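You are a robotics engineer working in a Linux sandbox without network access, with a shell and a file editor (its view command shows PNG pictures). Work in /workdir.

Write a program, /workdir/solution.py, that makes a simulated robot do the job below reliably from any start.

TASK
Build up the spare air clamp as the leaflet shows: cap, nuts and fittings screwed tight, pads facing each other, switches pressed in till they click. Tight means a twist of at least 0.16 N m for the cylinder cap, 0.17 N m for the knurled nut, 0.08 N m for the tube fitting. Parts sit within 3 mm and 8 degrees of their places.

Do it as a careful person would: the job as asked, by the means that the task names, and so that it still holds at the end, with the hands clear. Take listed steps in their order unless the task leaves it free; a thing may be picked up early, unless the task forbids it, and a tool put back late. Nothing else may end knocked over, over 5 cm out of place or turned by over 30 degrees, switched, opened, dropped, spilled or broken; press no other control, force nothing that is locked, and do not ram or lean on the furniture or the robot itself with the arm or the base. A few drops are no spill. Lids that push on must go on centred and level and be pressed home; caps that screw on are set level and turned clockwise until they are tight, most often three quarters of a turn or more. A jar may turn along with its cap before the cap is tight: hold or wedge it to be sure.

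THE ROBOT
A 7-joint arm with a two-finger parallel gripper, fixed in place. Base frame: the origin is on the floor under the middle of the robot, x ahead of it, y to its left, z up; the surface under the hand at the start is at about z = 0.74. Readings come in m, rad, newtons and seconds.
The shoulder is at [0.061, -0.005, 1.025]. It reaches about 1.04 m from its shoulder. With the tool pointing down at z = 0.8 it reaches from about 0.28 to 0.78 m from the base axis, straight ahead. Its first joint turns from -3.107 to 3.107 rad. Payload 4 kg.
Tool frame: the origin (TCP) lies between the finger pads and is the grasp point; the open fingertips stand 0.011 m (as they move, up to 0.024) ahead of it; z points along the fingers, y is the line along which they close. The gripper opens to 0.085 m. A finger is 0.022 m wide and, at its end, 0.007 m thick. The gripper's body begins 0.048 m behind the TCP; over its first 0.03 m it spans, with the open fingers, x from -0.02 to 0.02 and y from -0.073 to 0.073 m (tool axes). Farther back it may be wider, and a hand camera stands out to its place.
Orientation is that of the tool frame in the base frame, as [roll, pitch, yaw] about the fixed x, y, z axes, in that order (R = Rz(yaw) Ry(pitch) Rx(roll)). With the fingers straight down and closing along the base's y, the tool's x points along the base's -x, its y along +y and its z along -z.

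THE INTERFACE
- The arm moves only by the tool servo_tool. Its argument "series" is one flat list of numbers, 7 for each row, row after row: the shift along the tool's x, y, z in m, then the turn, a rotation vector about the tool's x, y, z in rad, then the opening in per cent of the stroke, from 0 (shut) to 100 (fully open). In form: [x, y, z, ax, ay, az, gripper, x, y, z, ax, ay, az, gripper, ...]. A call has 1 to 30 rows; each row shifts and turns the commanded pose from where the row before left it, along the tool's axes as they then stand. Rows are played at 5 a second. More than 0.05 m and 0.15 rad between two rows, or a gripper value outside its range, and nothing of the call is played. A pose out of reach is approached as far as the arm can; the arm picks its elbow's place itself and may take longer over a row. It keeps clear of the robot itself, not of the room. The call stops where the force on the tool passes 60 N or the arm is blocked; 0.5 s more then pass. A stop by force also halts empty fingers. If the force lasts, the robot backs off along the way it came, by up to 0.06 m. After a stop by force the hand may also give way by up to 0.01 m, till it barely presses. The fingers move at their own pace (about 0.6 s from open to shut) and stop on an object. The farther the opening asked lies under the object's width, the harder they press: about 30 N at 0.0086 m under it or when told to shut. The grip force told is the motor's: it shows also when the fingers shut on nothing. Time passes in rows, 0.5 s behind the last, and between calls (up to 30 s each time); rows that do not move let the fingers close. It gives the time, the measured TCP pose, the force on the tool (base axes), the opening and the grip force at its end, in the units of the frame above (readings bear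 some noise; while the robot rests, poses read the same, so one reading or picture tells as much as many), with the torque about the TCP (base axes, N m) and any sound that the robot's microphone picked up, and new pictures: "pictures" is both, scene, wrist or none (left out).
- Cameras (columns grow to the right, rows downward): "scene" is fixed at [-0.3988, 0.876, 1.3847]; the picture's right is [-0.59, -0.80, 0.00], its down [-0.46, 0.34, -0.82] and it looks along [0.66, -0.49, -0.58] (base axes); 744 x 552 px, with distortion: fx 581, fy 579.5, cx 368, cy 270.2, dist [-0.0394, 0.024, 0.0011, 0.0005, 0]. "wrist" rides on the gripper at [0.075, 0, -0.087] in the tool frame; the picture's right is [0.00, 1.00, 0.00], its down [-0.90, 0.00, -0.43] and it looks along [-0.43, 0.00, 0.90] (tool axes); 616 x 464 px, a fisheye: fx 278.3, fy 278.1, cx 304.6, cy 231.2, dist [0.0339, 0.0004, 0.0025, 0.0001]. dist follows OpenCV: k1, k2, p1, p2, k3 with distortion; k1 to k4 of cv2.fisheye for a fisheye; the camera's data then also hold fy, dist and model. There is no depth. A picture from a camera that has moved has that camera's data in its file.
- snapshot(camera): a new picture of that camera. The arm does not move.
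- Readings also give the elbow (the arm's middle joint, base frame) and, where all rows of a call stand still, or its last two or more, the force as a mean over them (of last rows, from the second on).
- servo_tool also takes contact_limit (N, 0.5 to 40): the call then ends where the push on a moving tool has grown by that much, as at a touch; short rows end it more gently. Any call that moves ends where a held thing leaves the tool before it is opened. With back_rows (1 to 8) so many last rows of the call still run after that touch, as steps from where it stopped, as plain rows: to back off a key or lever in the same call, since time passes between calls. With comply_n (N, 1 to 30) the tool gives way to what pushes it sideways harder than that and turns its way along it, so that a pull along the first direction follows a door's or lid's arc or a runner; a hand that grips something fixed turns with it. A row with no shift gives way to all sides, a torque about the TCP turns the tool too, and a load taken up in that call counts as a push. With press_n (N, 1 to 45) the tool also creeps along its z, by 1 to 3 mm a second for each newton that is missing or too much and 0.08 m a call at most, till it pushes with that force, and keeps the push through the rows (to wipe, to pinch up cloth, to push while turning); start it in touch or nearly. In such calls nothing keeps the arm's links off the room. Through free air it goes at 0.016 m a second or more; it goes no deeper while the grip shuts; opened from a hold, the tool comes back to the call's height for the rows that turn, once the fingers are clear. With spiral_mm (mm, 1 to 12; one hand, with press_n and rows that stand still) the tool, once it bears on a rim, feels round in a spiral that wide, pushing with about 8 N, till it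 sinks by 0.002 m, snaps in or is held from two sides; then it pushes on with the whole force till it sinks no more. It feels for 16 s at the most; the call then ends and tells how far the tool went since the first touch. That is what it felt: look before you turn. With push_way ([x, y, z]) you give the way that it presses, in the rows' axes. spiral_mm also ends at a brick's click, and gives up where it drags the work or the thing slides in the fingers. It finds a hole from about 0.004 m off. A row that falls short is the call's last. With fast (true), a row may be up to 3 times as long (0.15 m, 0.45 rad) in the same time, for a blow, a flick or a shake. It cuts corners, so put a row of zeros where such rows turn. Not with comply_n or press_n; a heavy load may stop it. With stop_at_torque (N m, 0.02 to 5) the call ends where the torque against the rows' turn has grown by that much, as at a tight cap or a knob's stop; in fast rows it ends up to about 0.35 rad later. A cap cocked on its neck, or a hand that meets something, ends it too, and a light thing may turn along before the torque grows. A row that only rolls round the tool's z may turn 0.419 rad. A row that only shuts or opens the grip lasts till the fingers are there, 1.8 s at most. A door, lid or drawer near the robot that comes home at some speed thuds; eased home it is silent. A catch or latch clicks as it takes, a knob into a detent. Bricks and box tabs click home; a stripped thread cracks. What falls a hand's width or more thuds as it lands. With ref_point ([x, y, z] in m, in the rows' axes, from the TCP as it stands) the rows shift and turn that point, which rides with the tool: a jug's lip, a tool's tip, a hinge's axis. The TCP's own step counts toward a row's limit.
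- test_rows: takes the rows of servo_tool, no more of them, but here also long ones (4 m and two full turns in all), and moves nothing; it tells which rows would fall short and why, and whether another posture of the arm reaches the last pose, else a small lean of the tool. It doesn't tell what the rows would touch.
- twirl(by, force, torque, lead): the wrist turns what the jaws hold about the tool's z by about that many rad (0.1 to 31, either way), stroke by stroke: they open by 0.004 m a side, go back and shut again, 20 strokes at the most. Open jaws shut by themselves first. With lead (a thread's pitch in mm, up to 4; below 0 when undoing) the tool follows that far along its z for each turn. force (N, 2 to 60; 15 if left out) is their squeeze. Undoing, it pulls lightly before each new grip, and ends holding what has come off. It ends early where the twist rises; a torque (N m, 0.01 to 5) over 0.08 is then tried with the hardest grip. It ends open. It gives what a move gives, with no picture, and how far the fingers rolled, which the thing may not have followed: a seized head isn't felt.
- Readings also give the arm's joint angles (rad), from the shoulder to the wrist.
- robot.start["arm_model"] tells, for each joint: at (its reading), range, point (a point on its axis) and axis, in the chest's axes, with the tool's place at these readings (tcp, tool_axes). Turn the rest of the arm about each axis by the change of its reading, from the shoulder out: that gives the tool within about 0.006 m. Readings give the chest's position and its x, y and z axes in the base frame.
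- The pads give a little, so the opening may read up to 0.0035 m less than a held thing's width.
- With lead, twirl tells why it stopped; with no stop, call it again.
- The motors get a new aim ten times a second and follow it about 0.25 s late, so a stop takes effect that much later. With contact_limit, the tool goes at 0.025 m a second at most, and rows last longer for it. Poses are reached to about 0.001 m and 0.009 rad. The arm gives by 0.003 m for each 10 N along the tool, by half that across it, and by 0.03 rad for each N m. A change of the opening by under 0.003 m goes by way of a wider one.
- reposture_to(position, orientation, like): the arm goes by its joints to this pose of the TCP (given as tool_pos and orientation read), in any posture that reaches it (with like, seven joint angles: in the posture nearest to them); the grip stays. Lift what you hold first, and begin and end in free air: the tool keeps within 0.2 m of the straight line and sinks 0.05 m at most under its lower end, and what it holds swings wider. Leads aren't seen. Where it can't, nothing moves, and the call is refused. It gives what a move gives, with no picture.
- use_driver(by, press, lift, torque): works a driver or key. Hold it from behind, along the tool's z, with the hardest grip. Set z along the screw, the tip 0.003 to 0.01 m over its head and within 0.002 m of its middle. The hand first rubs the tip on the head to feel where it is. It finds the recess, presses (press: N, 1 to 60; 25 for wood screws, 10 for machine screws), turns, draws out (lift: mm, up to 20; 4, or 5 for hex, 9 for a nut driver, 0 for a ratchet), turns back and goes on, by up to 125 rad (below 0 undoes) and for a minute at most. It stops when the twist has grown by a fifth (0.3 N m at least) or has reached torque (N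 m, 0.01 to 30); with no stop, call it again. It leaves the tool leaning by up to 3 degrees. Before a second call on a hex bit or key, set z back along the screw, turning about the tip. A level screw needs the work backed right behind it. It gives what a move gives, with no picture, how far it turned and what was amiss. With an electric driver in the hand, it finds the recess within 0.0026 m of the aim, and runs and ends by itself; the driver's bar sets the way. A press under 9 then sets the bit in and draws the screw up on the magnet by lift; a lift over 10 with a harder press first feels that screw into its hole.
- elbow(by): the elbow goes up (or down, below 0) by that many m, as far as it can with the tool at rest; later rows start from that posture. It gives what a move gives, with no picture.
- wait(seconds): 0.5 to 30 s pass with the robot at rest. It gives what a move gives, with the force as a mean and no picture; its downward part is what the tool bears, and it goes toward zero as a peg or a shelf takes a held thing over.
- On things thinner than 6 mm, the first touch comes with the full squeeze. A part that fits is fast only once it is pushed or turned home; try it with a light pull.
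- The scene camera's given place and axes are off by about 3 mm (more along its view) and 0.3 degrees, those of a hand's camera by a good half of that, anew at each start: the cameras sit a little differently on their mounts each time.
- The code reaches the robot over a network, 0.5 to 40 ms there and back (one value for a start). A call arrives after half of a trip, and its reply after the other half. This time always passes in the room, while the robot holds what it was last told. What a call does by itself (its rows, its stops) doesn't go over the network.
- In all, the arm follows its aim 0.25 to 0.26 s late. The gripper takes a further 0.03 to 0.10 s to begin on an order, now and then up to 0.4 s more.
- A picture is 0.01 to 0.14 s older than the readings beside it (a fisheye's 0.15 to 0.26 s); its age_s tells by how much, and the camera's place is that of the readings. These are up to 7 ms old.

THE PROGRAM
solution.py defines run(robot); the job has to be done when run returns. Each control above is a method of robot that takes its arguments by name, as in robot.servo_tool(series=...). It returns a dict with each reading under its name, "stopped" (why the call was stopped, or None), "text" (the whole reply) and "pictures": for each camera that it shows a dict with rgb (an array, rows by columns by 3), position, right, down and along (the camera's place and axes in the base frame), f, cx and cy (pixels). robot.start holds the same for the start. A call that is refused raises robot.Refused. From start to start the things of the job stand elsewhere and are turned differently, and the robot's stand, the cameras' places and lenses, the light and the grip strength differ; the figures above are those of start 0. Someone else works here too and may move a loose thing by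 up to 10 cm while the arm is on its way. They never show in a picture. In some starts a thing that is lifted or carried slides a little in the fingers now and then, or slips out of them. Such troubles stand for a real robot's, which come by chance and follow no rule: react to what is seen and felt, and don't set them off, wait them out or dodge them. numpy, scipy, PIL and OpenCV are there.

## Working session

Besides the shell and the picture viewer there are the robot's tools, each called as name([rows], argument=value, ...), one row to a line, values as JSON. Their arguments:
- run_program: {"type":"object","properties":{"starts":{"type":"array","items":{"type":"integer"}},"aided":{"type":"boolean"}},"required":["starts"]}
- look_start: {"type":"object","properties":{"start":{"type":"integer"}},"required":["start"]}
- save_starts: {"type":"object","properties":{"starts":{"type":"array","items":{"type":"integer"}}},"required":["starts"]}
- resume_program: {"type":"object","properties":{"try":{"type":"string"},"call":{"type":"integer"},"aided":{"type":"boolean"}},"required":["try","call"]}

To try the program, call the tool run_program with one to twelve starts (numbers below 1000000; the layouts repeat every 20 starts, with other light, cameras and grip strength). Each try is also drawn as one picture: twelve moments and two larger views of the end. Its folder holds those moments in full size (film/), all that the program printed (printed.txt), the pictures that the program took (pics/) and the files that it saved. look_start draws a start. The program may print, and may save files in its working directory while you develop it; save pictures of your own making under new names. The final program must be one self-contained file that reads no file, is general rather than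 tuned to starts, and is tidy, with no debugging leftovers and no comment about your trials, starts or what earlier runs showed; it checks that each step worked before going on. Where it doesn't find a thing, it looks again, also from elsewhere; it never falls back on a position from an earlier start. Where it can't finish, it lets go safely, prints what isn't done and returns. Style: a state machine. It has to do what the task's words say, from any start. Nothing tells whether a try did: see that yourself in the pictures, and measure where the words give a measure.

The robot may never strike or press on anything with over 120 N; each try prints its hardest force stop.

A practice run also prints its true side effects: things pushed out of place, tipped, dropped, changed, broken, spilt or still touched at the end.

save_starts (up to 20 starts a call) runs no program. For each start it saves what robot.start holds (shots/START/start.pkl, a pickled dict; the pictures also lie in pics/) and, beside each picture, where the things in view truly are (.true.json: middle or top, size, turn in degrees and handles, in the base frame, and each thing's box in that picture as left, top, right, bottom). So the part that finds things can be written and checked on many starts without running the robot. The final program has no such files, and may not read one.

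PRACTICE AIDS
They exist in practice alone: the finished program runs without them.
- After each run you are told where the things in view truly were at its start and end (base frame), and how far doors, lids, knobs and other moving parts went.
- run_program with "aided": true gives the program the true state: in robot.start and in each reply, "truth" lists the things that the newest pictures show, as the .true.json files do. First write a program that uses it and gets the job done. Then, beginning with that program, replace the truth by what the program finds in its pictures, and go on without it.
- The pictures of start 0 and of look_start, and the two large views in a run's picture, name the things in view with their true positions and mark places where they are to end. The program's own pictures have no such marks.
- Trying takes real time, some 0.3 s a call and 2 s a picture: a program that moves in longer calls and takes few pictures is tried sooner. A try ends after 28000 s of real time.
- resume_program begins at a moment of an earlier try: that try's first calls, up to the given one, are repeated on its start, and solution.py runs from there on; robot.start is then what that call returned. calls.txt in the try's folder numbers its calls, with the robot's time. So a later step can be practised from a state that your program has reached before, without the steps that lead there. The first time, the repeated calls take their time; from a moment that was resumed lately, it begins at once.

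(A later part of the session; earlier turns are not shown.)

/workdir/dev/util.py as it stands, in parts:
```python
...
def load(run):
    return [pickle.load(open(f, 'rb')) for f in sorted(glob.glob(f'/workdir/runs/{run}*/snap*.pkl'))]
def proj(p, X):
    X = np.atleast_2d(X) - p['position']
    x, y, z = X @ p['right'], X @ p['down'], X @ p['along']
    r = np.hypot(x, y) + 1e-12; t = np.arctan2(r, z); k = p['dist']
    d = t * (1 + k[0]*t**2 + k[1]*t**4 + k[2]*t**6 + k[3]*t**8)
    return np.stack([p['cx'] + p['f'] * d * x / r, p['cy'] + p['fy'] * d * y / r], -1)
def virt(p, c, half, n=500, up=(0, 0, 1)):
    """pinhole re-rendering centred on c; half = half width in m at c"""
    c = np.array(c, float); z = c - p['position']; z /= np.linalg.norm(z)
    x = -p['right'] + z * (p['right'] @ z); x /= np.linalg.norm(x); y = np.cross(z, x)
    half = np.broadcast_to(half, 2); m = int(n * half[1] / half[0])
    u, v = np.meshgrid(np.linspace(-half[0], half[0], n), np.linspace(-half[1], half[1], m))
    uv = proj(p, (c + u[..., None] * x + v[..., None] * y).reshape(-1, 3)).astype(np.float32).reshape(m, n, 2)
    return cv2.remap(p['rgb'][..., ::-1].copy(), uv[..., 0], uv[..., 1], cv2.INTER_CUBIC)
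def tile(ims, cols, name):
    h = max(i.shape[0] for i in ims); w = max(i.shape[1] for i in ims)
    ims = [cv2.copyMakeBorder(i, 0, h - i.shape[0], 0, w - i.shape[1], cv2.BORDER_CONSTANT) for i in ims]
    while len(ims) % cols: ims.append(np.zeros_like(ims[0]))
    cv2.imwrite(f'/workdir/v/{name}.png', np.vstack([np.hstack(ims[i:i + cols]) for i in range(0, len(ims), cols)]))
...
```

```bash
cd /workdir
cat > dev/core.py <<'EOF'
import time

import cv2
import numpy as np
from scipy.spatial.transform import Rotation

cv2.setNumThreads(1)
MM = 1e-3
UP = np.array([0.0, 0.0, 1.0])


# ---------------------------------------------------------------- poses

def turn(vector):
    return cv2.Rodrigues(np.asarray(vector, float))[0]


def turn_of(matrix):
    return Rotation.from_matrix(matrix).as_rotvec()


def pose(position=(0, 0, 0), axes=None):
    T = np.eye(4)
    T[:3, 3] = position
    if axes is not None:
        T[:3, :3] = axes
    return T


def flat(x, y, z, yaw=0.0):
    return pose((x, y, z), turn((0, 0, yaw)))


def inverse(T):
    return pose(-T[:3, :3].T @ T[:3, 3], T[:3, :3].T)


def apply(T, points):
    return np.asarray(points, float) @ T[:3, :3].T + T[:3, 3]


def shifted(T, by):
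    return pose(T[:3, 3] + by, T[:3, :3])


def yaw_of(T):
    return np.arctan2(T[1, 0], T[0, 0])


def wrap(angle):
    return (angle + np.pi) % (2 * np.pi) - np.pi


def unit(v):
    return v / (np.linalg.norm(v, axis=-1, keepdims=True) + 1e-12)


# ---------------------------------------------------------------- shapes

class Shape:
    """A rigid thing made of boxes and upright cylinders, given in mm.

    boxes: (x0, x1, y0, y1, z0, z1, colour); rods: (x, y, radius, z0, z1, colour);
    rings: (x, y, radius, z, facing) and frames: (x0, x1, y0, y1, z, facing) are the rims of holes.
    """

    def __init__(self, boxes=(), rods=(), rings=(), frames=(), step=1.5):
        self.boxes = np.array([b[:6] for b in boxes], float).reshape(-1, 3, 2) * MM
        self.rods = np.array([r[:5] for r in rods], float).reshape(-1, 5) * MM
        self.colours = [solid[-1] for solid in (*boxes, *rods)]
        self.step = step * MM
        curves, self.hulls = [], []
        for box in self.boxes:
            corners = np.stack(np.meshgrid(*box, indexing='ij'), -1).reshape(8, 3)
            self.hulls.append(corners)
            curves += [self.line(corners[i], corners[i | bit]) for i in range(8) for bit in (1, 2, 4) if not i & bit]
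        for x, y, radius, z0, z1 in self.rods:
            curves += [self.circle(x, y, radius, z) for z in (z0, z1)]
            self.hulls.append(np.vstack([self.circle(x, y, radius, z, count=20)[0] for z in (z0, z1)]))
        for *size, facing in rings:
            curves.append(self.circle(*np.array(size) * MM, facing))
        for *size, facing in frames:
            x0, x1, y0, y1, z = np.array(size) * MM
            corners = np.array([(x0, y0, z), (x1, y0, z), (x1, y1, z), (x0, y1, z)])
            curves += [self.line(corners[i - 1], corners[i], facing) for i in range(4)]
        self.points, self.tangents, self.facing = (np.concatenate(column) for column in zip(*curves))
        self.corners = np.vstack(self.hulls)
        self.middle = (self.corners.min(0) + self.corners.max(0)) / 2
        self.radius = np.linalg.norm(self.corners - self.middle, axis=1).max()

    def line(self, a, b, facing=0):
        count = max(1, int(np.linalg.norm(b - a) / self.step + 0.137))
        at = (np.arange(count)[:, None] + 1.0) / (count + 1)
        return a + at * (b - a), np.tile(unit(b - a), (count, 1)), np.full(count, facing)

    def circle(self, x, y, radius, z, facing=0, count=None):
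        count = count or 4 * max(4, int(1.57 * radius / self.step + 0.137))
        angle = np.arange(count) * 2 * np.pi / count
        c, s, o = np.cos(angle), np.sin(angle), np.zeros(count)
        return np.stack([x + radius * c, y + radius * s, z + o], 1), np.stack([-s, c, o], 1), np.full(count, facing)

    def outline(self, eye):
        """Points on all edges as seen from eye, their tangents, and which of them the shape itself leaves in view."""
        curves = [(self.points, self.tangents, self.facing)]
        for x, y, radius, z0, z1 in self.rods:
            dx, dy = eye[0] - x, eye[1] - y
            spread = np.arccos(min(1.0, radius / max(np.hypot(dx, dy), 1e-6)))
            for angle in np.arctan2(dy, dx) + np.array([-spread, spread]):
                foot = np.array([x + radius * np.cos(angle), y + radius * np.sin(angle), z0])
                curves.append(self.line(foot, foot + UP * (z1 - z0)))
        points, tangents, facing = (np.concatenate(column) for column in zip(*curves))
        rays = unit(eye - points)
        seen = (facing == 0) | (facing * rays[:, 2] > 0.3)
        seen &= np.abs((rays * tangents).sum(1)) < 0.95
        return points, tangents, seen & ~self.hides(points, eye)

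    def hides(self, points, eye, grow=-0.04 * MM):
        """Which of the points lie behind the shape as seen from eye."""
        way = eye - points + 1e-9
        hidden = np.zeros(len(points), bool)
        for box in self.boxes:
            a, b = (box[:, 0] - grow - points) / way, (box[:, 1] + grow - points) / way
            hidden |= np.maximum(np.minimum(a, b).max(1), 0) < np.minimum(np.maximum(a, b).min(1), 1)
        for x, y, radius, z0, z1 in self.rods:
            off = points[:, :2] - (x, y)
            square = (way[:, :2] ** 2).sum(1)
            mid = -(off * way[:, :2]).sum(1) / square
            half = np.sqrt(np.maximum(mid ** 2 - ((off ** 2).sum(1) - (radius + grow) ** 2) / square, 0))
            a, b = (z0 - grow - points[:, 2]) / way[:, 2], (z1 + grow - points[:, 2]) / way[:, 2]
            enter = np.maximum(np.maximum(np.minimum(a, b), mid - half), 0)
            hidden |= enter < np.minimum(np.minimum(np.maximum(a, b), mid + half), 1)
        return hidden

    def distance(self, points):
        """How far each point is from the shape (below 0 inside)."""
        gaps = [np.maximum(box[:, 0] - points, points - box[:, 1]) for box in self.boxes]
        gaps += [np.stack([np.hypot(points[:, 0] - x, points[:, 1] - y) - radius,
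                           np.maximum(z0 - points[:, 2], points[:, 2] - z1)], 1) for x, y, radius, z0, z1 in self.rods]
        return np.min([np.linalg.norm(np.maximum(g, 0), axis=1) + np.minimum(g.max(1), 0) for g in gaps], 0)


# ---------------------------------------------------------------- pictures

class View:
    """A picture with its camera. mount corrects the camera's given place."""

    def __init__(self, picture, mount=np.eye(4)):
        self.rgb = np.asarray(picture['rgb'], np.float32)
        axes = np.stack([picture['right'], picture['down'], picture['along']], 1)
        self.given = pose(picture['position'], Rotation.from_matrix(axes).as_matrix())
        self.place = self.given @ mount
        self.focal = np.array([picture['f'], picture.get('fy', picture['f'])])
        self.centre = np.array([picture['cx'], picture['cy']])
        self.dist = np.asarray(picture.get('dist', np.zeros(5)), float)
        self.fisheye = picture.get('model') == 'fisheye'
        self.usable = np.ones(self.rgb.shape[:2], np.uint8)

    @property
    def eye(self):
        return self.place[:3, 3]

    def lens(self, local):
        x, y, z = local[..., 0], local[..., 1], local[..., 2]
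        k = self.dist
        if self.fisheye:
            r = np.hypot(x, y) + 1e-12
            t = np.arctan2(r, z)
            t2 = t * t
            scale = t * (1 + t2 * (k[0] + t2 * (k[1] + t2 * (k[2] + t2 * k[3])))) / r
            return np.stack([x * scale, y * scale], -1) * self.focal + self.centre
        z = np.maximum(z, 1e-3)
        x, y = x / z, y / z
        r2 = np.minimum(x * x + y * y, 2.0)
        scale = 1 + r2 * (k[0] + r2 * (k[1] + r2 * k[4]))
        return np.stack([x * scale + 2 * k[2] * x * y + k[3] * (r2 + 2 * x * x),
                         y * scale + 2 * k[3] * x * y + k[2] * (r2 + 2 * y * y)], -1) * self.focal + self.centre

    def project(self, points):
        return self.lens((points - self.eye) @ self.place[:3, :3])

    def sample(self, image, pixels):
        pixels = pixels.astype(np.float32)
        return cv2.remap(image, pixels[..., 0], pixels[..., 1], cv2.INTER_LINEAR)

    def shows(self, pixels):
        return self.sample(self.usable, pixels[None])[0] > 0

    def edges(self, pixels, normals, reach):
        """For each pixel, how far along its normal the nearest clear edge lies, and that edge's strength."""
        steps = np.arange(-np.ceil(reach * 2) - 3, np.ceil(reach * 2) + 4) / 2
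        line = pixels[:, None] + steps[None, :, None] * normals[:, None]
        side = normals[:, None, ::-1] * (1, -1)
        profile = sum(self.sample(self.rgb, line + k * side) for k in (-0.9, 0, 0.9)) / 3
        profile = (profile[:, :-2] + 2 * profile[:, 1:-1] + profile[:, 2:]) / 4
        slope = np.linalg.norm(profile[:, 2:] - profile[:, :-2], axis=2)
        before, here, after = slope[:, :-2], slope[:, 1:-1], slope[:, 2:]
        peak = (here >= before) & (here > after)
        best = np.argmax(peak * np.sqrt(here) * np.exp(-0.5 * (steps[3:-3] / (0.7 * reach)) ** 2), 1)
        before, here, after, peak = (a[np.arange(len(best)), best] for a in (before, here, after, peak))
        fine = 0.25 * (before - after) / np.minimum(before - 2 * here + after, -1e-6)
        return steps[3:-3][best] + np.clip(fine, -0.25, 0.25), here * peak


def match_edges(view, shape, T, reach, cover=()):
    """Pairs the shape's visible edges with those in the picture; cover lists (shape, pose) of things in the way."""
    points, tangents, seen = shape.outline(apply(inverse(T), view.eye))
    index = np.flatnonzero(seen)
    world = apply(T, points[index])
    pixels = view.project(world)
    keep = view.shows(pixels) if len(index) else np.zeros(0, bool)
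    for other, place in cover:
        back = inverse(place)
        keep &= ~other.hides(apply(back, world), apply(back, view.eye), 0.5 * MM)
    index, world, pixels = index[keep], world[keep], pixels[keep]
    if len(index) == 0:
        return None
    along = unit(view.project(world + 1e-4 * tangents[index] @ T[:3, :3].T) - pixels)
    normals = along[:, ::-1] * (1, -1)
    offset, strength = view.edges(pixels, normals, reach)
    weight = np.clip((strength - 3) / 12, 0, 1)
    return dict(index=index, points=points[index], normals=normals, goal=(pixels * normals).sum(1) + offset,
                offset=offset, weight=weight)


def adjust(views, shape, model, start, spread, reaches, cover=()):
    """Fits the numbers q of model(q) -> (pose of the shape, camera correction) to the edges in the views.

    spread tells how far each number is expected from 0. Returns q and the share of the edges that were found.
    """
    q = np.array(start, float)
    spread = np.asarray(spread, float)
    nudge = 1e-5 * np.eye(len(q))
    for reach in reaches:
        T, mount = model(q)
        if mount is not None:
            for view in views:
                view.place = view.given @ mount
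        pairs = [(view, match_edges(view, shape, T, reach, cover)) for view in views]
        pairs = [(view, m) for view, m in pairs if m]
        if not pairs:
            return q, 0.0

        def misses(numbers):
            T, mount = model(numbers)
            found = []
            for view, m in pairs:
                camera = view.place if mount is None else view.given @ mount
                found.append(m['goal'] - (view.lens(apply(inverse(camera) @ T, m['points'])) * m['normals']).sum(1))
            return np.concatenate(found)

        miss = misses(q)
        slopes = np.stack([(miss - misses(q + d)) / 1e-5 for d in nudge], 1)
        weight = np.concatenate([m['weight'] for _, m in pairs])
        change = np.zeros(len(q))
        for _ in range(4):
            w = weight / (1 + ((miss - slopes @ change) / (0.3 * reach)) ** 2) ** 2
            change = np.linalg.solve(slopes.T * w @ slopes + np.diag(spread ** -2.0), slopes.T @ (w * miss) - q / spread ** 2)
        q += change
    return q, float(np.mean((np.abs(miss - slopes @ change) < 0.7) * np.minimum(1, 2 * weight)))
EOF
cat > dev/measure.py <<'EOF'
from core import *
from util import load, tile
import sys
np.set_printoptions(precision=2, suppress=True, linewidth=200)
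def fixture(d):
    return Shape(boxes=[(d['px0'], d['px1'], -d['py'], d['py'], 0, d['pz'], 'grey'), (-d['bx'], d['bx'], -d['by'], d['by'], d['pz'], d['bz'], 'grey'),
                        (d['fx'], -d['bx'], -d['fy'], d['fy'], d['pz'], d['fz'], 'grey'), (d['bx'], d['rx'], -d['ry'], d['ry'], d['rz0'], d['rz'], 'grey')],
                 rods=[(0, 0, d['bossr'], d['bz'], d['bossz'], 'grey')] + [(0, s * d['sy'], d['sr'], d['bz'], d['sz'], 'grey') for s in (-1, 1)] + [(0, s * d['dy'], d['dr'], d['bz'], d['dz'], 'grey') for s in (-1, 1)],
                 rings=[(0, 0, d['bore'], d['bossz'], 1)] + [(d['portx'], s * d['porty'], d['portr'], d['fz'], 1) for s in (-1, 1)],
                 frames=[(d['kx'] - d['kdx'], d['kx'] + d['kdx'], s * d['ky'] - d['kdy'], s * d['ky'] + d['kdy'], d['rz'], 1) for s in (-1, 1)], step=2)
D = dict(px0=-84, px1=56, py=105, pz=6, bx=29.5, by=92.5, bz=47, fx=-76, fy=51.5, fz=30, rx=48, ry=34, rz0=6, rz=39.5, bossr=19, bossz=54, sy=79, sr=3, sz=69, dy=56, dr=2.5, dz=60, bore=16, portx=-63, porty=32.3, portr=5, kx=39, kdx=4.3, ky=19, kdy=5.3)
def bundle(views, build, D, T0, mount0, free_mount=True, reaches=(5, 4, 3, 2, 2, 1.5, 1.2, 1.2, 1.2), fixed=(), pervw=0, dof=(1, 1, 0, 1)):
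    keys = [k for k in D if k not in fixed]
    q = np.zeros(10 + len(keys) + 6 * len(views))
    spread = np.r_[np.array(dof) * 0.05 + 1e-9, [0.002 if free_mount else 1e-9] * 3, [0.003 if free_mount else 1e-9] * 3, [0.003] * len(keys), np.tile([pervw * 1e-3 + 1e-9] * 3 + [pervw * 1e-3 + 1e-9] * 3, len(views))]
    def model(q):
        d = dict(D); d.update({k: D[k] + q[10 + i] * 1000 for i, k in enumerate(keys)})
        T = pose(T0[:3, 3] + q[:3], turn((0, 0, q[3])) @ T0[:3, :3])
        e = q[10 + len(keys):].reshape(-1, 6)
        return d, T, [v.given @ mount0 @ pose(q[4:7] + x[:3], turn(q[7:10] + x[3:])) for v, x in zip(views, e)]
    for it, reach in enumerate(reaches):
        d, T, cams = model(q); sh = build(d)
        for v, c in zip(views, cams): v.place = c
        ms = [match_edges(v, sh, T, reach) for v in views]
        eyes = [apply(inverse(T), v.eye) for v in views]
        cache = {}
        def miss(q):
            d, T, cams = model(q); key = tuple(d.values())
            if key not in cache:
                s2 = build(d); s2.hides = lambda p, e: np.zeros(len(p), bool)
                cache[key] = [s2.outline(e)[0] for e in eyes]
            if len(cache[key][0]) != len(next(iter(cache.values()))[0]): return r
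            return np.concatenate([m['goal'] - (v.lens(apply(inverse(c) @ T, P[m['index']])) * m['normals']).sum(1) for v, c, m, P in zip(views, cams, ms, cache[key])])
        r = miss(q); J = np.stack([(r - miss(q + 1e-7 * e)) / 1e-7 if s > 1e-8 else 0 * r for e, s in zip(np.eye(len(q)), spread)], 1)
        w0 = np.concatenate([m['weight'] for m in ms]); ch = 0 * q
        sp = spread.copy()
        if it < 2: sp[10:] = 1e-9
        for _ in range(5):
            w = w0 / (1 + ((r - J @ ch) / (0.3 * reach)) ** 2) ** 2
            ch = np.linalg.solve(J.T * w @ J + np.diag(sp ** -2.), J.T @ (w * r) - q / sp ** 2)
        q += ch
    d, T, cams = model(q)
    res = r - J @ ch
    print('median |res|', np.median(abs(res[w0 > .5])).round(3), 'inl', np.mean(abs(res[w0 > .5]) < .5).round(2), 'pos', T[:3, 3] * 1000, 'yaw', np.degrees(yaw_of(T)).round(2), 'mount', q[4:7] * 1000, q[7:10] * 1000)
    print({k: round(float(v), 2) for k, v in d.items()})
    if pervw: print(q[10 + len(keys):].reshape(-1, 6) * 1000)
    return d, T, mount0 @ pose(q[4:7], turn(q[7:10]))
def draw(view, items, c, half, n=500):
    c = np.array(c, float); z = unit(c - view.eye); x = unit(-view.place[:3, 0] + z * (view.place[:3, 0] @ z)); y = np.cross(z, x)
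    half = np.broadcast_to(half, 2); m = int(n * half[1] / half[0])
    u, v = np.meshgrid(np.linspace(-half[0], half[0], n), np.linspace(-half[1], half[1], m))
    uv = view.project(c + u[..., None] * x + v[..., None] * y).astype(np.float32)
    im = np.clip(cv2.remap(view.rgb[..., ::-1].copy(), uv[..., 0], uv[..., 1], cv2.INTER_CUBIC), 0, 255).astype(np.uint8)
    for sh, T in items:
        P, _, seen = sh.outline(apply(inverse(T), view.eye)); W = apply(T, P[seen]) - view.eye
        W = W * (np.linalg.norm(c - view.eye) / (W @ z))[:, None]
        for a, b in zip((W @ x / half[0] + 1) / 2 * (n - 1), (W @ y / half[1] + 1) / 2 * (m - 1)):
            cv2.circle(im, (int(a * 8), int(b * 8)), 8, (0, 0, 255), -1, cv2.LINE_AA, 3)
    return im
if __name__ == '__main__':
    S = load('004')
    V = [View(s) for s in S[:12]]
    d, T, M = bundle(V, fixture, D, flat(0.5293, 0.2883, 0.74, 0), np.eye(4))
    import pickle; pickle.dump((d, T, M), open('fix19.pkl', 'wb'))
    tile([draw(V[i], [(fixture(d), T)], T[:3, 3] + [-0.01, 0, 0.03], (0.12, 0.08), 800) for i in (3, 5)], 2, 'a')
    bundle(V, fixture, d, T, M, pervw=0.5, reaches=(1.5, 1.5, 1.2, 1.2, 1.2))
EOF
cd dev; time python3 measure.py
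```

```text
median |res| 0.44 inl 0.55 pos [529.36 288.53 740.  ] yaw 0.1 mount [ 0.99  0.26 -2.35] [-4.17 -3.7   0.91]
{'px0': -83.18, 'px1': 55.37, 'py': 104.59, 'pz': 6.85, 'bx': 30.35, 'by': 92.6, 'bz': 47.47, 'fx': -76.72, 'fy': 51.41, 'fz': 30.3, 'rx': 48.7, 'ry': 33.77, 'rz0': 9.86, 'rz': 39.27, 'bossr': 18.62, 'bossz': 56.63, 'sy': 78.97, 'sr': 2.84, 'sz': 70.27, 'dy': 56.79, 'dr': 2.34, 'dz': 59.17, 'bore': 16.2, 'portx': -63.22, 'porty': 32.7, 'portr': 5.12, 'kx': 39.37, 'kdx': 4.07, 'ky': 19.39, 'kdy': 5.25}
median |res| 0.319 inl 0.65 pos [529.43 288.33 740.  ] yaw 0.11 mount [-0.41  0.21  0.39] [0.5  2.22 0.39]
{'px0': -82.45, 'px1': 55.07, 'py': 104.29, 'pz': 7.33, 'bx': 30.12, 'by': 92.43, 'bz': 48.22, 'fx': -76.19, 'fy': 51.32, 'fz': 31.0, 'rx': 48.41, 'ry': 33.73, 'rz0': 10.5, 'rz': 40.08, 'bossr': 18.58, 'bossz': 57.28, 'sy': 78.83, 'sr': 2.76, 'sz': 70.77, 'dy': 56.79, 'dr': 2.3, 'dz': 58.36, 'bore': 16.09, 'portx': -63.01, 'porty': 32.4, 'portr': 5.1, 'kx': 39.22, 'kdx': 3.99, 'ky': 19.37, 'kdy': 5.21}
[[-0.76 -0.25  0.31  0.1  -0.19  0.15]
 [ 0.79  0.26  0.43 -0.07  0.    0.24]
 [ 0.06 -0.   -0.27  0.02 -0.01  0.  ]
 [ 0.05 -0.01 -0.19  0.    0.04 -0.06]
 [-0.33  0.22  0.07 -0.14 -0.    0.06]
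 [ 0.31  0.37 -0.68  0.08  0.02 -0.12]
 [ 0.11 -0.07 -0.31  0.02  0.05  0.02]
 [-0.18 -0.   -0.07  0.01 -0.08  0.19]
 [-0.1  -0.26  0.26  0.09  0.02 -0.08]
 [ 0.19 -0.26  0.02 -0.    0.09 -0.09]
 [-0.03 -0.53  0.39 -0.    0.15 -0.41]
 [-0.13  0.55  0.05 -0.09 -0.03  0.11]]
real	0m14.538s
user	0m16.089s
sys	0m0.599s
```

View /workdir/v/a.png

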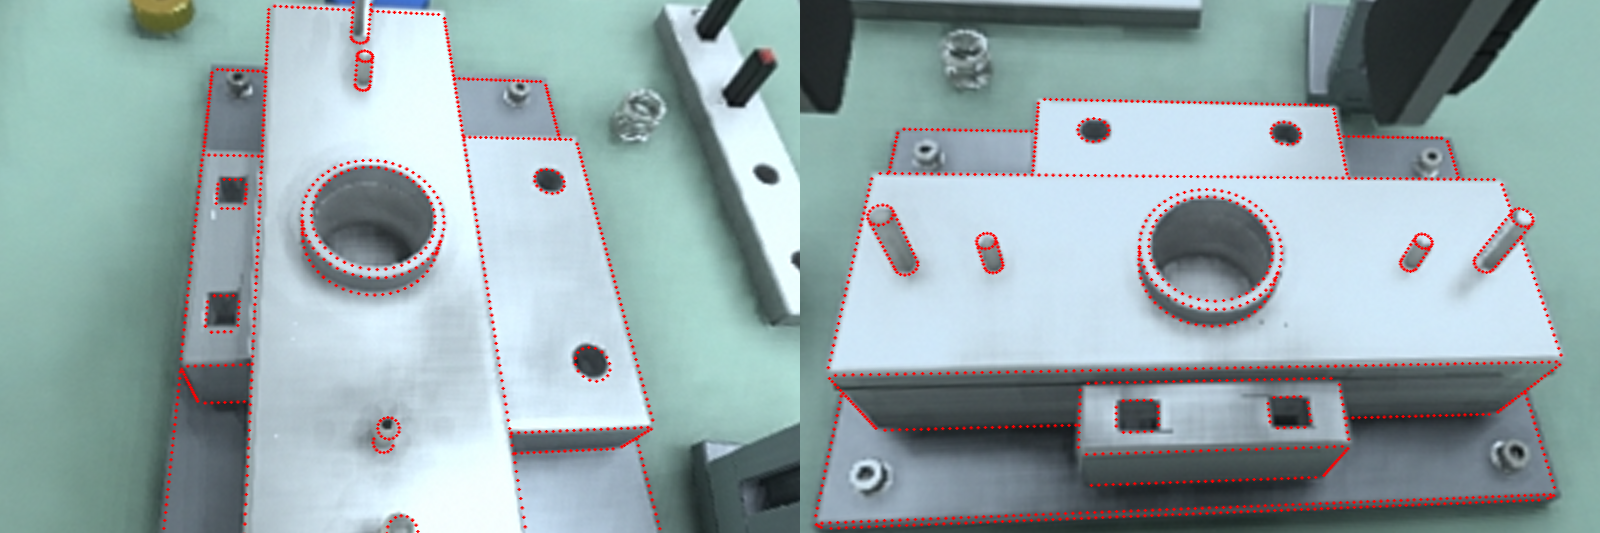

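```bash
cd /workdir; cat > dev/arm0.py <<'EOF'
import pickle
CAM_P = np.array([0.075, 0, -0.087])
def down(heading, lean=0.0):
    return turn((0, 0, heading)) @ turn((0, -lean, 0)) @ np.diag([-1.0, 1.0, -1.0])
def tip(w):
    return np.interp(w, [0, 0.026, 0.04, 0.051, 0.07, 0.085], [0.0239, 0.0237, 0.0225, 0.0208, 0.0163, 0.0109])
class Arm:
    def __init__(s, robot):
        s.robot = robot; s.r = robot.start; s.aim = s.tool; s.g = min(100, s.r['opening'] / 0.00085); s.n = 0
    @property
    def tool(s): return pose(s.r['tool_pos'], Rotation.from_euler('xyz', s.r['orientation']).as_matrix())
    def rows(s, A, B, step=0.045, rot=0.14):
        w = turn_of(A[:3, :3].T @ B[:3, :3]); d = B[:3, 3] - A[:3, 3]
        if np.hypot(*w[:2]) < 1e-4 and np.linalg.norm(d) < 1e-6: rot = 0.4
        n = max(1, int(np.ceil(max(np.linalg.norm(d) / step, np.linalg.norm(w) / rot) - 1e-6)))
        return [[*((A[:3, :3] @ turn(w * i / n)).T @ d / n), *(w / n), s.g] for i in range(n)]
    def play(s, rows, **k):
        while rows:
            s.r = s.robot.servo_tool(series=[float(x) for r in rows[:30] for x in r], **k); rows = rows[30:]
            if s.r['stopped']: break
    def show(s, tag):
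        r = s.r
        print(f"{tag:10s} t{r['t']:.0f} p", (s.tool[:3, 3] * 1000).round(1), 'e', ((s.tool[:3, 3] - s.aim[:3, 3]) * 1000).round(1), (turn_of(s.tool[:3, :3] @ s.aim[:3, :3].T) * 1000).round(), 'F', r['ft_force'], r['ft_torque'], 'o', r['opening'], r['finger_force'], (r['stopped'] or '')[:200], r.get('sound', ''))
    def go(s, *Ts, g=None, step=0.045, rest=0, tag='go', **k):
        if g is not None: s.g = g
        rows = []; A = s.aim
        for B in Ts: rows += s.rows(A, B, step); last = A; A = B
        s.play(rows + [[0] * 6 + [s.g]] * rest, **k)
        s.aim = A
        if s.r['stopped'] or 'press_n' in k:
            d = unit(A[:3, 3] - last[:3, 3]); s.aim = pose(last[:3, 3] + d * ((s.tool[:3, 3] - last[:3, 3]) @ d), A[:3, :3])
        s.show(tag)
    def grip(s, g, tag='grip'):
        s.g = g; s.play([[0] * 6 + [g]]); s.show(tag)
    def snap(s, cam='wrist', tag=''):
        s.r = s.robot.wait(seconds=0.5)
        r = s.robot.snapshot(camera=cam)
        d = dict(r['pictures'][cam]); d['tool'] = s.tool; d['truth'] = r.get('truth'); d['tag'] = tag; d['opening'] = s.r['opening']; d['joints'] = s.r['joint angles']
        pickle.dump(d, open(f'snap{s.n:03d}.pkl', 'wb')); s.n += 1
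        return d
EOF
cat > dev/e4.py <<'EOF'
def run(robot):
    np.set_printoptions(precision=2, suppress=True, linewidth=200)
    a = Arm(robot); a.aim[:3, :3] = down(0)
    def view(c, h, lean, d, tag, zmin=0.84):
        R = down(h, lean); p = np.array(c) - R @ np.array([-0.25, 0, 0.968]) * d - R @ CAM_P; p[2] = max(p[2], zmin)
        a.go(pose((*a.aim[:2, 3], max(0.88, a.aim[2, 3])), a.aim[:3, :3]), pose((*p[:2], max(0.88, p[2])), R), pose(p, R), tag=tag); a.snap(tag=tag)
    F = np.array([0.5294, 0.2884, 0.74])
    a.go(pose([0.5, 0.27, 0.95], down(0)))
    for h in (0, -1.57, -3.14, -4.71):
        for lean in (-0.3, 0.3):
            view(F + [-0.01, 0, 0.04], h, lean, 0.2, 'fix')
    view(F + [0, 0, 0.05], -3.14, 0.5, 0.13, 'near')
    view(F + [0.03, 0, 0.04], -3.14, -0.2, 0.13, 'near')
    view(F + [0, -0.06, 0.05], -1.57, 0.5, 0.13, 'near')
    view(F + [-0.05, 0, 0.03], 0, -0.1, 0.13, 'near')
    a.go(pose(F + [0, 0, 0.15], down(-1.57)), pose(F + [0, 0, 0.15], down(-3.14)), g=0)
    for name, x, y, z in (('body', 0, 36, 47), ('boss', 0, 17.5, 55), ('stud', 0, 79, 70), ('dowel', 0, 56.8, 60), ('block', -55, 0, 30), ('rail', 45, 0, 39), ('plate', -55, 75, 7)):
        p = F + np.array([x, y, z + 23.9]) * MM
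        a.go(pose((*a.aim[:2, 3], 0.85), down(-3.14)), pose((*p[:2], 0.85), down(-3.14)), pose(p + UP * 0.008, down(-3.14)))
        a.go(pose(p - UP * 0.005, down(-3.14)), step=0.001, contact_limit=3, tag=name)
        print('   height', name, round((a.tool[2, 3] - 0.74) * 1000 - 23.9, 1))
    a.go(pose((*a.aim[:2, 3], 0.9), down(-3.14)), g=100)
    J = [0.552, 0.461, 0.767]
    for h, lean in ((-3.7, 0.5), (-2.0, 0.5), (-2.0, -0.25), (-0.45, 0.5), (-0.45, -0.3)): view(J, h, lean, 0.12, 'jaw', 0.825)
    P = [0.468, 0.084, 0.759]
    for h, lean in ((-0.3, 0.5), (-1.6, -0.3), (-3.1, 0.4), (-4.7, 0.5), (-4.7, -0.3)): view(P, h, lean, 0.11, 'pad', 0.815)
    view([0.627, 0.085, 0.755], -3.14, 0.9, 0.12, 'fitting', 0.82)
    view([0.499, 0.544, 0.765], -1.57, 0.9, 0.13, 'piston', 0.83)
    a.go(pose((*a.aim[:2, 3], 0.95), down(-1.57)))
    C = robot.start['pictures']['scene']
    p = C['position'] + C['along'] * 0.52 - UP * 0.09
    print(p)
    az = np.arctan2(C['along'][1], C['along'][0])
    for h, g in ((az, 100), (az, 45), (az, 10), (az - 1.571, 10), (az - 3.142, 10)):
        a.go(pose(p, down(h)), g=g, rest=3); a.snap('scene', 'hand')
        if h == az: a.snap('wrist', 'fingers')
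    print('\n' * 3000)
EOF
cat dev/core.py dev/arm0.py dev/e4.py > solution.py
```

```text
(no output)
```

run_program(starts=[19])

```text
start 19: the program ran to its end; ended at 139 s after 111 calls; force stops 0; side effects: none; picture: runs/006_start19/film.png
truly, at the start (base frame, m): brass piston middle [0.499, 0.544, 0.765], turned -160.0 degrees; piston spring middle [0.413, 0.204, 0.747], turned -83.0 degrees; clamp jaw middle [0.552, 0.461, 0.767], turned -115.0 degrees; grip pad middle [0.468, 0.084, 0.759], turned -92.0 degrees; clamp jaw middle [0.402, 0.361, 0.767], turned 172.0 degrees; grip pad middle [0.378, 0.004, 0.759], turned -155.0 degrees; cylinder cap middle [0.518, 0.138, 0.747], turned 82.0 degrees; knurled nut middle [0.523, 0.011, 0.747], turned -166.0 degrees; tube fitting middle [0.627, 0.085, 0.755], turned 80.0 degrees; reed switch middle [0.37, 0.197, 0.759], turned -90.0 degrees; knurled nut middle [0.607, 0.151, 0.747], turned -50.0 degrees; tube fitting middle [0.313, 0.28, 0.755], turned -99.0 degrees; reed switch middle [0.37, 0.157, 0.759], turned -90.0 degrees; red plug middle [0.518, -0.101, 0.746], turned -90.0 degrees; red lead middle [0.411, -0.123, 0.743]; leaflet middle [0.776, 0.274, 0.873], turned -88.0 degrees
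truly, at the end (base frame, m): brass piston middle [0.499, 0.544, 0.765], turned -160.0 degrees; piston spring middle [0.413, 0.204, 0.747], turned -83.0 degrees; clamp jaw middle [0.552, 0.461, 0.767], turned -115.0 degrees; grip pad middle [0.468, 0.084, 0.759], turned -92.0 degrees; clamp jaw middle [0.402, 0.361, 0.767], turned 172.0 degrees; grip pad middle [0.378, 0.004, 0.759], turned -155.0 degrees; cylinder cap middle [0.518, 0.138, 0.747], turned 82.0 degrees; knurled nut middle [0.523, 0.011, 0.747], turned -166.0 degrees; tube fitting middle [0.627, 0.085, 0.755], turned 80.0 degrees; reed switch middle [0.37, 0.197, 0.759], turned -90.0 degrees; knurled nut middle [0.607, 0.151, 0.747], turned -50.0 degrees; tube fitting middle [0.313, 0.28, 0.755], turned -99.0 degrees; reed switch middle [0.37, 0.157, 0.759], turned -90.0 degrees; contact bridge middle [0.485, 0.758, 0.755], turned -90.0 degrees; contact bridge middle [0.445, 0.758, 0.755], turned -90.0 degrees
```

```bash
cd /workdir; grep . runs/006*/printed.txt | sed 's/ F .*\] o/ o/' | cut -c1-110
```

```text
go         t1 p [499.3 271.4 950.2] e [-0.7  1.4  0.2] [-4.  3.  1.] o 0.0855 0.2  
fix        t3 p [573.3 289.7 873.7] e [-1.5  1.3 -0.8] [-0. -0.  4.] o 0.0855 0.0  
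fix        t6 p [510.9 289.2 890.5] e [-0.9  0.8  1.3] [ 1. -3. -3.] o 0.0855 0.0  
fix        t10 p [518.3 233.7 874.3] e [-1.1  0.7 -0.2] [ 0. -3. -1.] o 0.0855 0.0  
fix        t14 p [518.7 295.3 890.9] e [-0.7 -0.7  1.7] [ 2.  3. -1.] o 0.0855 0.1  
fix        t18 p [463.6 289.2 875.5] e [-0.4  0.9  1. ] [ 2. -2.  2.] o 0.0855 0.0  
fix        t21 p [525.8 288.1 889.2] e [-1.2 -0.3 -0. ] [0. 6. 0.] o 0.0855 0.1  
fix        t26 p [518.8 343.7 874.8] e [-0.5 -0.1  0.3] [-4. -2. -3.] o 0.0855 0.0  
fix        t29 p [519.2 281.2 890. ] e [-0.2  0.4  0.8] [-2. -3. -4.] o 0.0855 0.0  
near       t33 p [511.1 288.2 845.3] e [ 0.4 -0.2  0.8] [ 1.  1. -2.] o 0.0855 0.1  
near       t37 p [509.8 286.9 839. ] e [-0.2 -1.4 -1. ] [-4.  1. -4.] o 0.0855 0.1  
near       t42 p [530.1 209.1 843.9] e [ 0.7 -0.6 -0.6] [1. 3. 1.] o 0.0855 0.1  
near       t47 p [525.8 288.3 842. ] e [ 0.2 -0.1  2. ] [ 4. -2.  1.] o 0.0855 0.1  
go         t52 p [529.5 288.9 890.4] e [0.1 0.5 0.4] [ 4. -3. -4.] o 0.0 30.6  
go         t53 p [528.  324.3 819.4] e [-1.4 -0.1  0.5] [-4. -0.  0.] o 0.0 30.3  
body       t56 p [529.5 325.  811.9] e [ 0.1  0.6 -0. ] [-4. -0.  0.] o 0.0 31.0 stopped in row 10: the force 
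   height body 48.0
go         t57 p [530.2 306.9 827. ] e [0.8 1.  0.1] [-4. -2.  0.] o 0.0 30.8  
boss       t60 p [529.5 306.2 819.9] e [ 0.1  0.3 -0. ] [-4. -0.  0.] o 0.0 30.5 stopped in row 10: the force 
   height boss 56.0
go         t61 p [529.3 367.1 842.6] e [-0.1 -0.3  0.7] [-6. -0.  0.] o 0.0 30.2  
stud       t64 p [529.6 367.1 833.8] e [ 0.2 -0.3 -0. ] [-4. -0.  0.] o 0.0 30.8 stopped in row 11: the force 
   height stud 69.9
go         t65 p [529.9 344.9 832.6] e [ 0.5 -0.3  0.7] [-4. -2.  0.] o 0.0 30.2  
dowel      t68 p [529.1 344.7 822.8] e [-0.3 -0.5 -0. ] [-4. -0.  0.] o 0.0 30.6 stopped in row 12: the force 
   height dowel 58.9
go         t69 p [475.3 288.3 800.5] e [ 0.9 -0.1 -1.4] [-4. -0.  0.] o 0.0 29.9  
block      t72 p [474.1 288.6 793.8] e [-0.3  0.2 -0. ] [-4. -0.  0.] o 0.0 30.9 stopped in row 10: the force 
   height block 29.9
go         t74 p [575.  287.3 811.3] e [ 0.6 -1.1  0.4] [-4. -0.  0.] o 0.0 30.5  
rail       t76 p [574.6 288.5 804.1] e [ 0.2  0.1 -0. ] [-4. -0.  0.] o 0.0 30.5 stopped in row 10: the force 
   height rail 40.2
go         t78 p [474.9 364.7 777.7] e [ 0.5  1.3 -1.2] [-6. -0.  0.] o 0.0 30.8  
plate      t80 p [475.  363.7 772.1] e [ 0.6  0.3 -0. ] [-4. -0.  0.] o 0.0 30.5 stopped in row 8: the force o
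   height plate 8.2
go         t82 p [473.6 362.6 900.7] e [-0.8 -0.8  0.7] [1. 2. 0.] o 0.085 0.0  
jaw        t84 p [531.7 474.5 824.7] e [ 1.3 -0.  -0.3] [-1. -1. -3.] o 0.085 0.0  
jaw        t87 p [530.6 472.8 880. ] e [-10.8  35.   55. ] [    5.    -3. -1623.] o 0.085 0.1  
jaw        t90 p [528.8 471.6 897.9] e [-2.1 56.8 72.9] [ -263.   789. -1539.] o 0.085 0.0  
jaw        t92 p [530.6 469.5 901.8] e [-44.4  19.6  76.8] [ -15.  -12. 3106.] o 0.085 0.0  
jaw        t95 p [529.7 467.8 914.5] e [-68.8  29.2  89.5] [1065. -561. 2870.] o 0.085 0.0  
pad        t97 p [531.7 465.6 917.2] e [ 32.8 391.2 102.2] [ -20.  -17. 2955.] o 0.085 0.1  
pad        t101 p [529.4 464.4 937.6] e [ 62.9 431.5 122.6] [ -444.   819. -1901.] o 0.085 0.2  
pad        t103 p [530.6 462.6 939.7] e [ 98.7 380.1 124.7] [  44.   80. -531.] o 0.085 0.1  
pad        t105 p [530.4 461.6 946.4] e [ 62.8 345.3 131.4] [   1.  -32. 1064.] o 0.085 0.0  
pad        t110 p [528.4 461.6 977.7] e [ 61.  326.5 162.7] [ 730.  376. 1018.] o 0.085 0.0  
fitting    t112 p [528.8 460.7 978.8] e [-93.1 375.7 158.8] [ -54. -422. -510.] o 0.085 0.1  
piston     t116 p [ 512.8  466.5 1013.8] e [ 13.8 -81.5 183.8] [  317.  -402. -2053.] o 0.085 0.1  
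go         t119 p [ 466.2  485.1 1123.9] e [-32.8 -62.9 173.9] [  318.  -400. -2050.] o 0.085 0.1  
[0.26 0.47 1.01]
go         t120 p [ 468.7  508.9 1126.6] e [206.   42.5 115.2] [  463.  -339. -2581.] o 0.085 0.0  
go         t124 p [ 468.6  509.  1126.9] e [205.9  42.6 115.5] [  463.  -339. -2581.] o 0.038 0.1  
go         t128 p [ 468.6  509.  1126.9] e [205.9  42.6 115.5] [  463.  -339. -2581.] o 0.0079 0.0  
go         t133 p [ 468.4  508.7 1126.5] e [205.7  42.3 115.1] [  468.  -336. -2583.] o 0.0079 0.0  
go         t138 p [ 468.3  506.4 1125.1] e [205.6  40.  113.7] [  154.  -443. -1361.] o 0.0079 0.1  
```

```bash
cd /workdir; sed -n 56,68p runs/006*/calls.txt; cd dev; python3 -c "
from util import *
S=load('006')
for s in S[11:16]: print(s['tag'],s['joints'])
"; cat > e5.py <<'EOF'
def run(robot):
    np.set_printoptions(precision=2, suppress=True, linewidth=200)
    a = Arm(robot)
    print(a.r['text'])
    def view(c, h, lean, d, tag, zmin=0.84):
        R = down(h, lean); p = np.array(c) - R @ np.array([-0.25, 0, 0.968]) * d - R @ CAM_P; p[2] = max(p[2], zmin)
        a.go(pose((*a.aim[:2, 3], max(0.88, a.aim[2, 3])), a.aim[:3, :3]), pose((*p[:2], max(0.88, p[2])), R), pose(p, R), tag=tag)
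    view([0.552, 0.461, 0.767], -2.0, 0.5, 0.12, 'jaw', 0.825)
    print(a.r['text'])
EOF
cat core.py arm0.py e5.py > ../solution.py
```

```text
56 85.4 s snapshot
57 86.9 s servo_tool
58 87.9 s wait
59 88.0 s snapshot
60 89.7 s servo_tool
61 90.7 s wait
62 90.7 s snapshot
63 92.1 s servo_tool
64 93.2 s wait
65 93.2 s snapshot
66 94.6 s servo_tool
67 95.7 s wait
68 95.7 s snapshot
near [0.138, 0.967, -0.812, 1.29, 0.614, 1.225, 2.182]
jaw [0.674, 1.3, 0.49, 0.433, -0.902, 1.714, -1.042]
jaw [0.6, 1.374, 0.492, 0.042, -0.955, 1.948, -1.189]
jaw [0.595, 1.356, 0.483, 0.021, -0.956, 1.972, -1.211]
jaw [0.595, 1.342, 0.51, 0.042, -0.977, 1.969, -1.199]
```

resume_program(try="006_start19", call=56)

```text
start 19: the program ran to its end; ended at 87 s after 1 calls; force stops 0; side effects: none; picture: runs/007_start19/film.png
truly, at the start (base frame, m): brass piston middle [0.499, 0.544, 0.765], turned -160.0 degrees; piston spring middle [0.413, 0.204, 0.747], turned -83.0 degrees; clamp jaw middle [0.552, 0.461, 0.767], turned -115.0 degrees; grip pad middle [0.468, 0.084, 0.759], turned -92.0 degrees; clamp jaw middle [0.402, 0.361, 0.767], turned 172.0 degrees; grip pad middle [0.378, 0.004, 0.759], turned -155.0 degrees; cylinder cap middle [0.518, 0.138, 0.747], turned 82.0 degrees; knurled nut middle [0.523, 0.011, 0.747], turned -166.0 degrees; tube fitting middle [0.627, 0.085, 0.755], turned 80.0 degrees; reed switch middle [0.37, 0.197, 0.759], turned -90.0 degrees; knurled nut middle [0.607, 0.151, 0.747], turned -50.0 degrees; tube fitting middle [0.313, 0.28, 0.755], turned -99.0 degrees; reed switch middle [0.37, 0.157, 0.759], turned -90.0 degrees; red plug middle [0.518, -0.101, 0.746], turned -90.0 degrees; red lead middle [0.411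, -0.123, 0.743]; leaflet middle [0.776, 0.274, 0.873], turned -88.0 degrees
truly, at the end (base frame, m): brass piston middle [0.499, 0.544, 0.765], turned -160.0 degrees; piston spring middle [0.413, 0.204, 0.747], turned -83.0 degrees; clamp jaw middle [0.552, 0.461, 0.767], turned -115.0 degrees; grip pad middle [0.468, 0.084, 0.759], turned -92.0 degrees; clamp jaw middle [0.402, 0.361, 0.767], turned 172.0 degrees; grip pad middle [0.378, 0.004, 0.759], turned -155.0 degrees; cylinder cap middle [0.518, 0.138, 0.747], turned 82.0 degrees; knurled nut middle [0.523, 0.011, 0.747], turned -166.0 degrees; tube fitting middle [0.627, 0.085, 0.755], turned 80.0 degrees; reed switch middle [0.37, 0.197, 0.759], turned -90.0 degrees; knurled nut middle [0.607, 0.151, 0.747], turned -50.0 degrees; tube fitting middle [0.313, 0.28, 0.755], turned -99.0 degrees; reed switch middle [0.37, 0.157, 0.759], turned -90.0 degrees; contact bridge middle [0.485, 0.758, 0.755], turned -90.0 degrees; leaflet middle [0.776, 0.274, 0.873], turned -88.0 degrees; finger guard middle [0.585, 0.763, 0.749], turned -92.0 degrees
taken
jaw        t87 p [530.5 473.2 880.9] e [-10.9  35.4  55.9] [    6.    -7. -1623.] F [-0.2, 0.6, -0.6] [0.01, 0.0, -0.03] o 0.0855 0.1  
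t: 87.4
tool_pos: [0.5305, 0.4732, 0.8809]
orientation: [-3.138, 0.492, -0.48]
ft_force: [-0.2, 0.6, -0.6]
ft_torque: [0.01, 0.0, -0.03]
opening: 0.0855
finger_force: 0.1
joint angles: [0.606, 1.365, 0.466, 0.058, -0.922, 1.941, -1.182]
elbow: [0.4026, 0.2331, 1.1086]
out of reach, approached as far as the arm can: row 3 (row 3: joint 4 at its end (1 is at the shoulder); short by 0.001 m and 0.052 rad)
joints allow a turn about the tool's z of: [1.92, -4.189]
chest position: [0.0, -0.0, 1.0249]
chest axes: [[1.0, 0.0, 0.0], [0.0, 1.0, 0.0], [0.0, 0.0, 1.0]]
```

```bash
cd /workdir
cd dev; cat > m2.py <<'EOF'
from measure import *
import pickle
S = load('006')
V = [View(s) for s in S[:12]]
D.update(pz=8, bz=48, bossz=56, sz=70, dz=59, fz=30, rz=40, rz0=8, dy=57, bx=30, ky=19.4,px0=-82.5,px1=55)
fx=('pz','bz','bossz','sz','dz','fz','rz','rz0')
d, T, M = bundle(V, fixture, D, flat(0.5293, 0.2883, 0.74, 0), np.eye(4), fixed=fx)
pickle.dump((d, T, M), open('fix19.pkl', 'wb'))
tile([draw(V[i], [(fixture(d), T)], T[:3, 3] + c, h, 800) for i,c,h in ((8,[0.01,0,0.04],(0.06,0.04)),(9,[0.02,0,0.04],(0.06,0.04)),(10,[0,-0.05,0.05],(0.06,0.04)),(11,[-0.05,0,0.03],(0.06,0.04)))], 2, 'a')
bundle(V, fixture, d, T, M, pervw=0.5, reaches=(1.5, 1.5, 1.2, 1.2, 1.2), fixed=fx)
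for s in S[:12]:
    c=s['position']-apply(s['tool'],[0.075,0,-0.087]); print(c*1000)
EOF
python3 m2.py
```

```text
median |res| 0.337 inl 0.64 pos [529.83 287.55 740.  ] yaw 0.17 mount [0.1  0.74 0.79] [-2.3   0.98  0.97]
{'px0': -81.0, 'px1': 54.42, 'py': 104.09, 'pz': 8.0, 'bx': 29.65, 'by': 91.01, 'bz': 48.0, 'fx': -75.41, 'fy': 50.71, 'fz': 30.0, 'rx': 47.69, 'ry': 33.7, 'rz0': 8.0, 'rz': 40.0, 'bossr': 19.2, 'bossz': 56.0, 'sy': 77.87, 'sr': 2.71, 'sz': 70.0, 'dy': 56.19, 'dr': 2.38, 'dz': 59.0, 'bore': 15.92, 'portx': -62.46, 'porty': 32.09, 'portr': 5.01, 'kx': 38.84, 'kdx': 3.92, 'ky': 19.09, 'kdy': 5.08}
median |res| 0.272 inl 0.71 pos [529.87 287.54 740.  ] yaw 0.13 mount [ 0.2  -0.11  0.1 ] [-0.95 -1.2   0.68]
{'px0': -80.97, 'px1': 54.29, 'py': 104.11, 'pz': 8.0, 'bx': 29.59, 'by': 91.03, 'bz': 48.0, 'fx': -75.33, 'fy': 50.65, 'fz': 30.0, 'rx': 47.56, 'ry': 33.71, 'rz0': 8.0, 'rz': 40.0, 'bossr': 19.22, 'bossz': 56.0, 'sy': 77.87, 'sr': 2.8, 'sz': 70.0, 'dy': 56.07, 'dr': 2.33, 'dz': 59.0, 'bore': 15.92, 'portx': -62.52, 'porty': 32.1, 'portr': 4.97, 'kx': 38.82, 'kdx': 3.87, 'ky': 19.13, 'kdy': 4.98}
[[ 0.14 -0.11 -0.07  0.02  0.04 -0.01]
 [ 0.11  0.15 -0.73 -0.01  0.01  0.02]
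 [ 0.03  0.02 -0.15  0.07  0.01 -0.05]
 [ 0.   -0.05  0.08 -0.11  0.1  -0.08]
 [ 0.02 -0.32  0.24  0.15 -0.04 -0.02]
 [ 0.08  0.12  0.04 -0.02  0.   -0.11]
 [-0.18 -0.21 -0.05  0.09 -0.03 -0.  ]
 [ 0.1   0.27  0.21 -0.17  0.04  0.07]
 [-0.05  0.09 -0.17 -0.07 -0.04  0.07]
 [-0.07 -0.11  0.04  0.11 -0.04 -0.01]
 [-0.11  0.05  0.35 -0.06  0.   -0.01]
 [-0.07  0.09  0.21 -0.01 -0.09  0.16]]
[-0.15  0.24  0.17]
[-0.72  0.5   0.24]
[-0.24  0.46  0.12]
[-0.2   0.96 -0.14]
[-0.23  0.21  0.13]
[-0.4   0.57  0.04]
[-0.25  0.53  0.13]
[-0.16  0.38 -0.14]
[-0.29  0.44  0.2 ]
[-0.52  0.5  -0.11]
[-0.47  0.89 -0.01]
[-0.37  0.62 -0.02]
```

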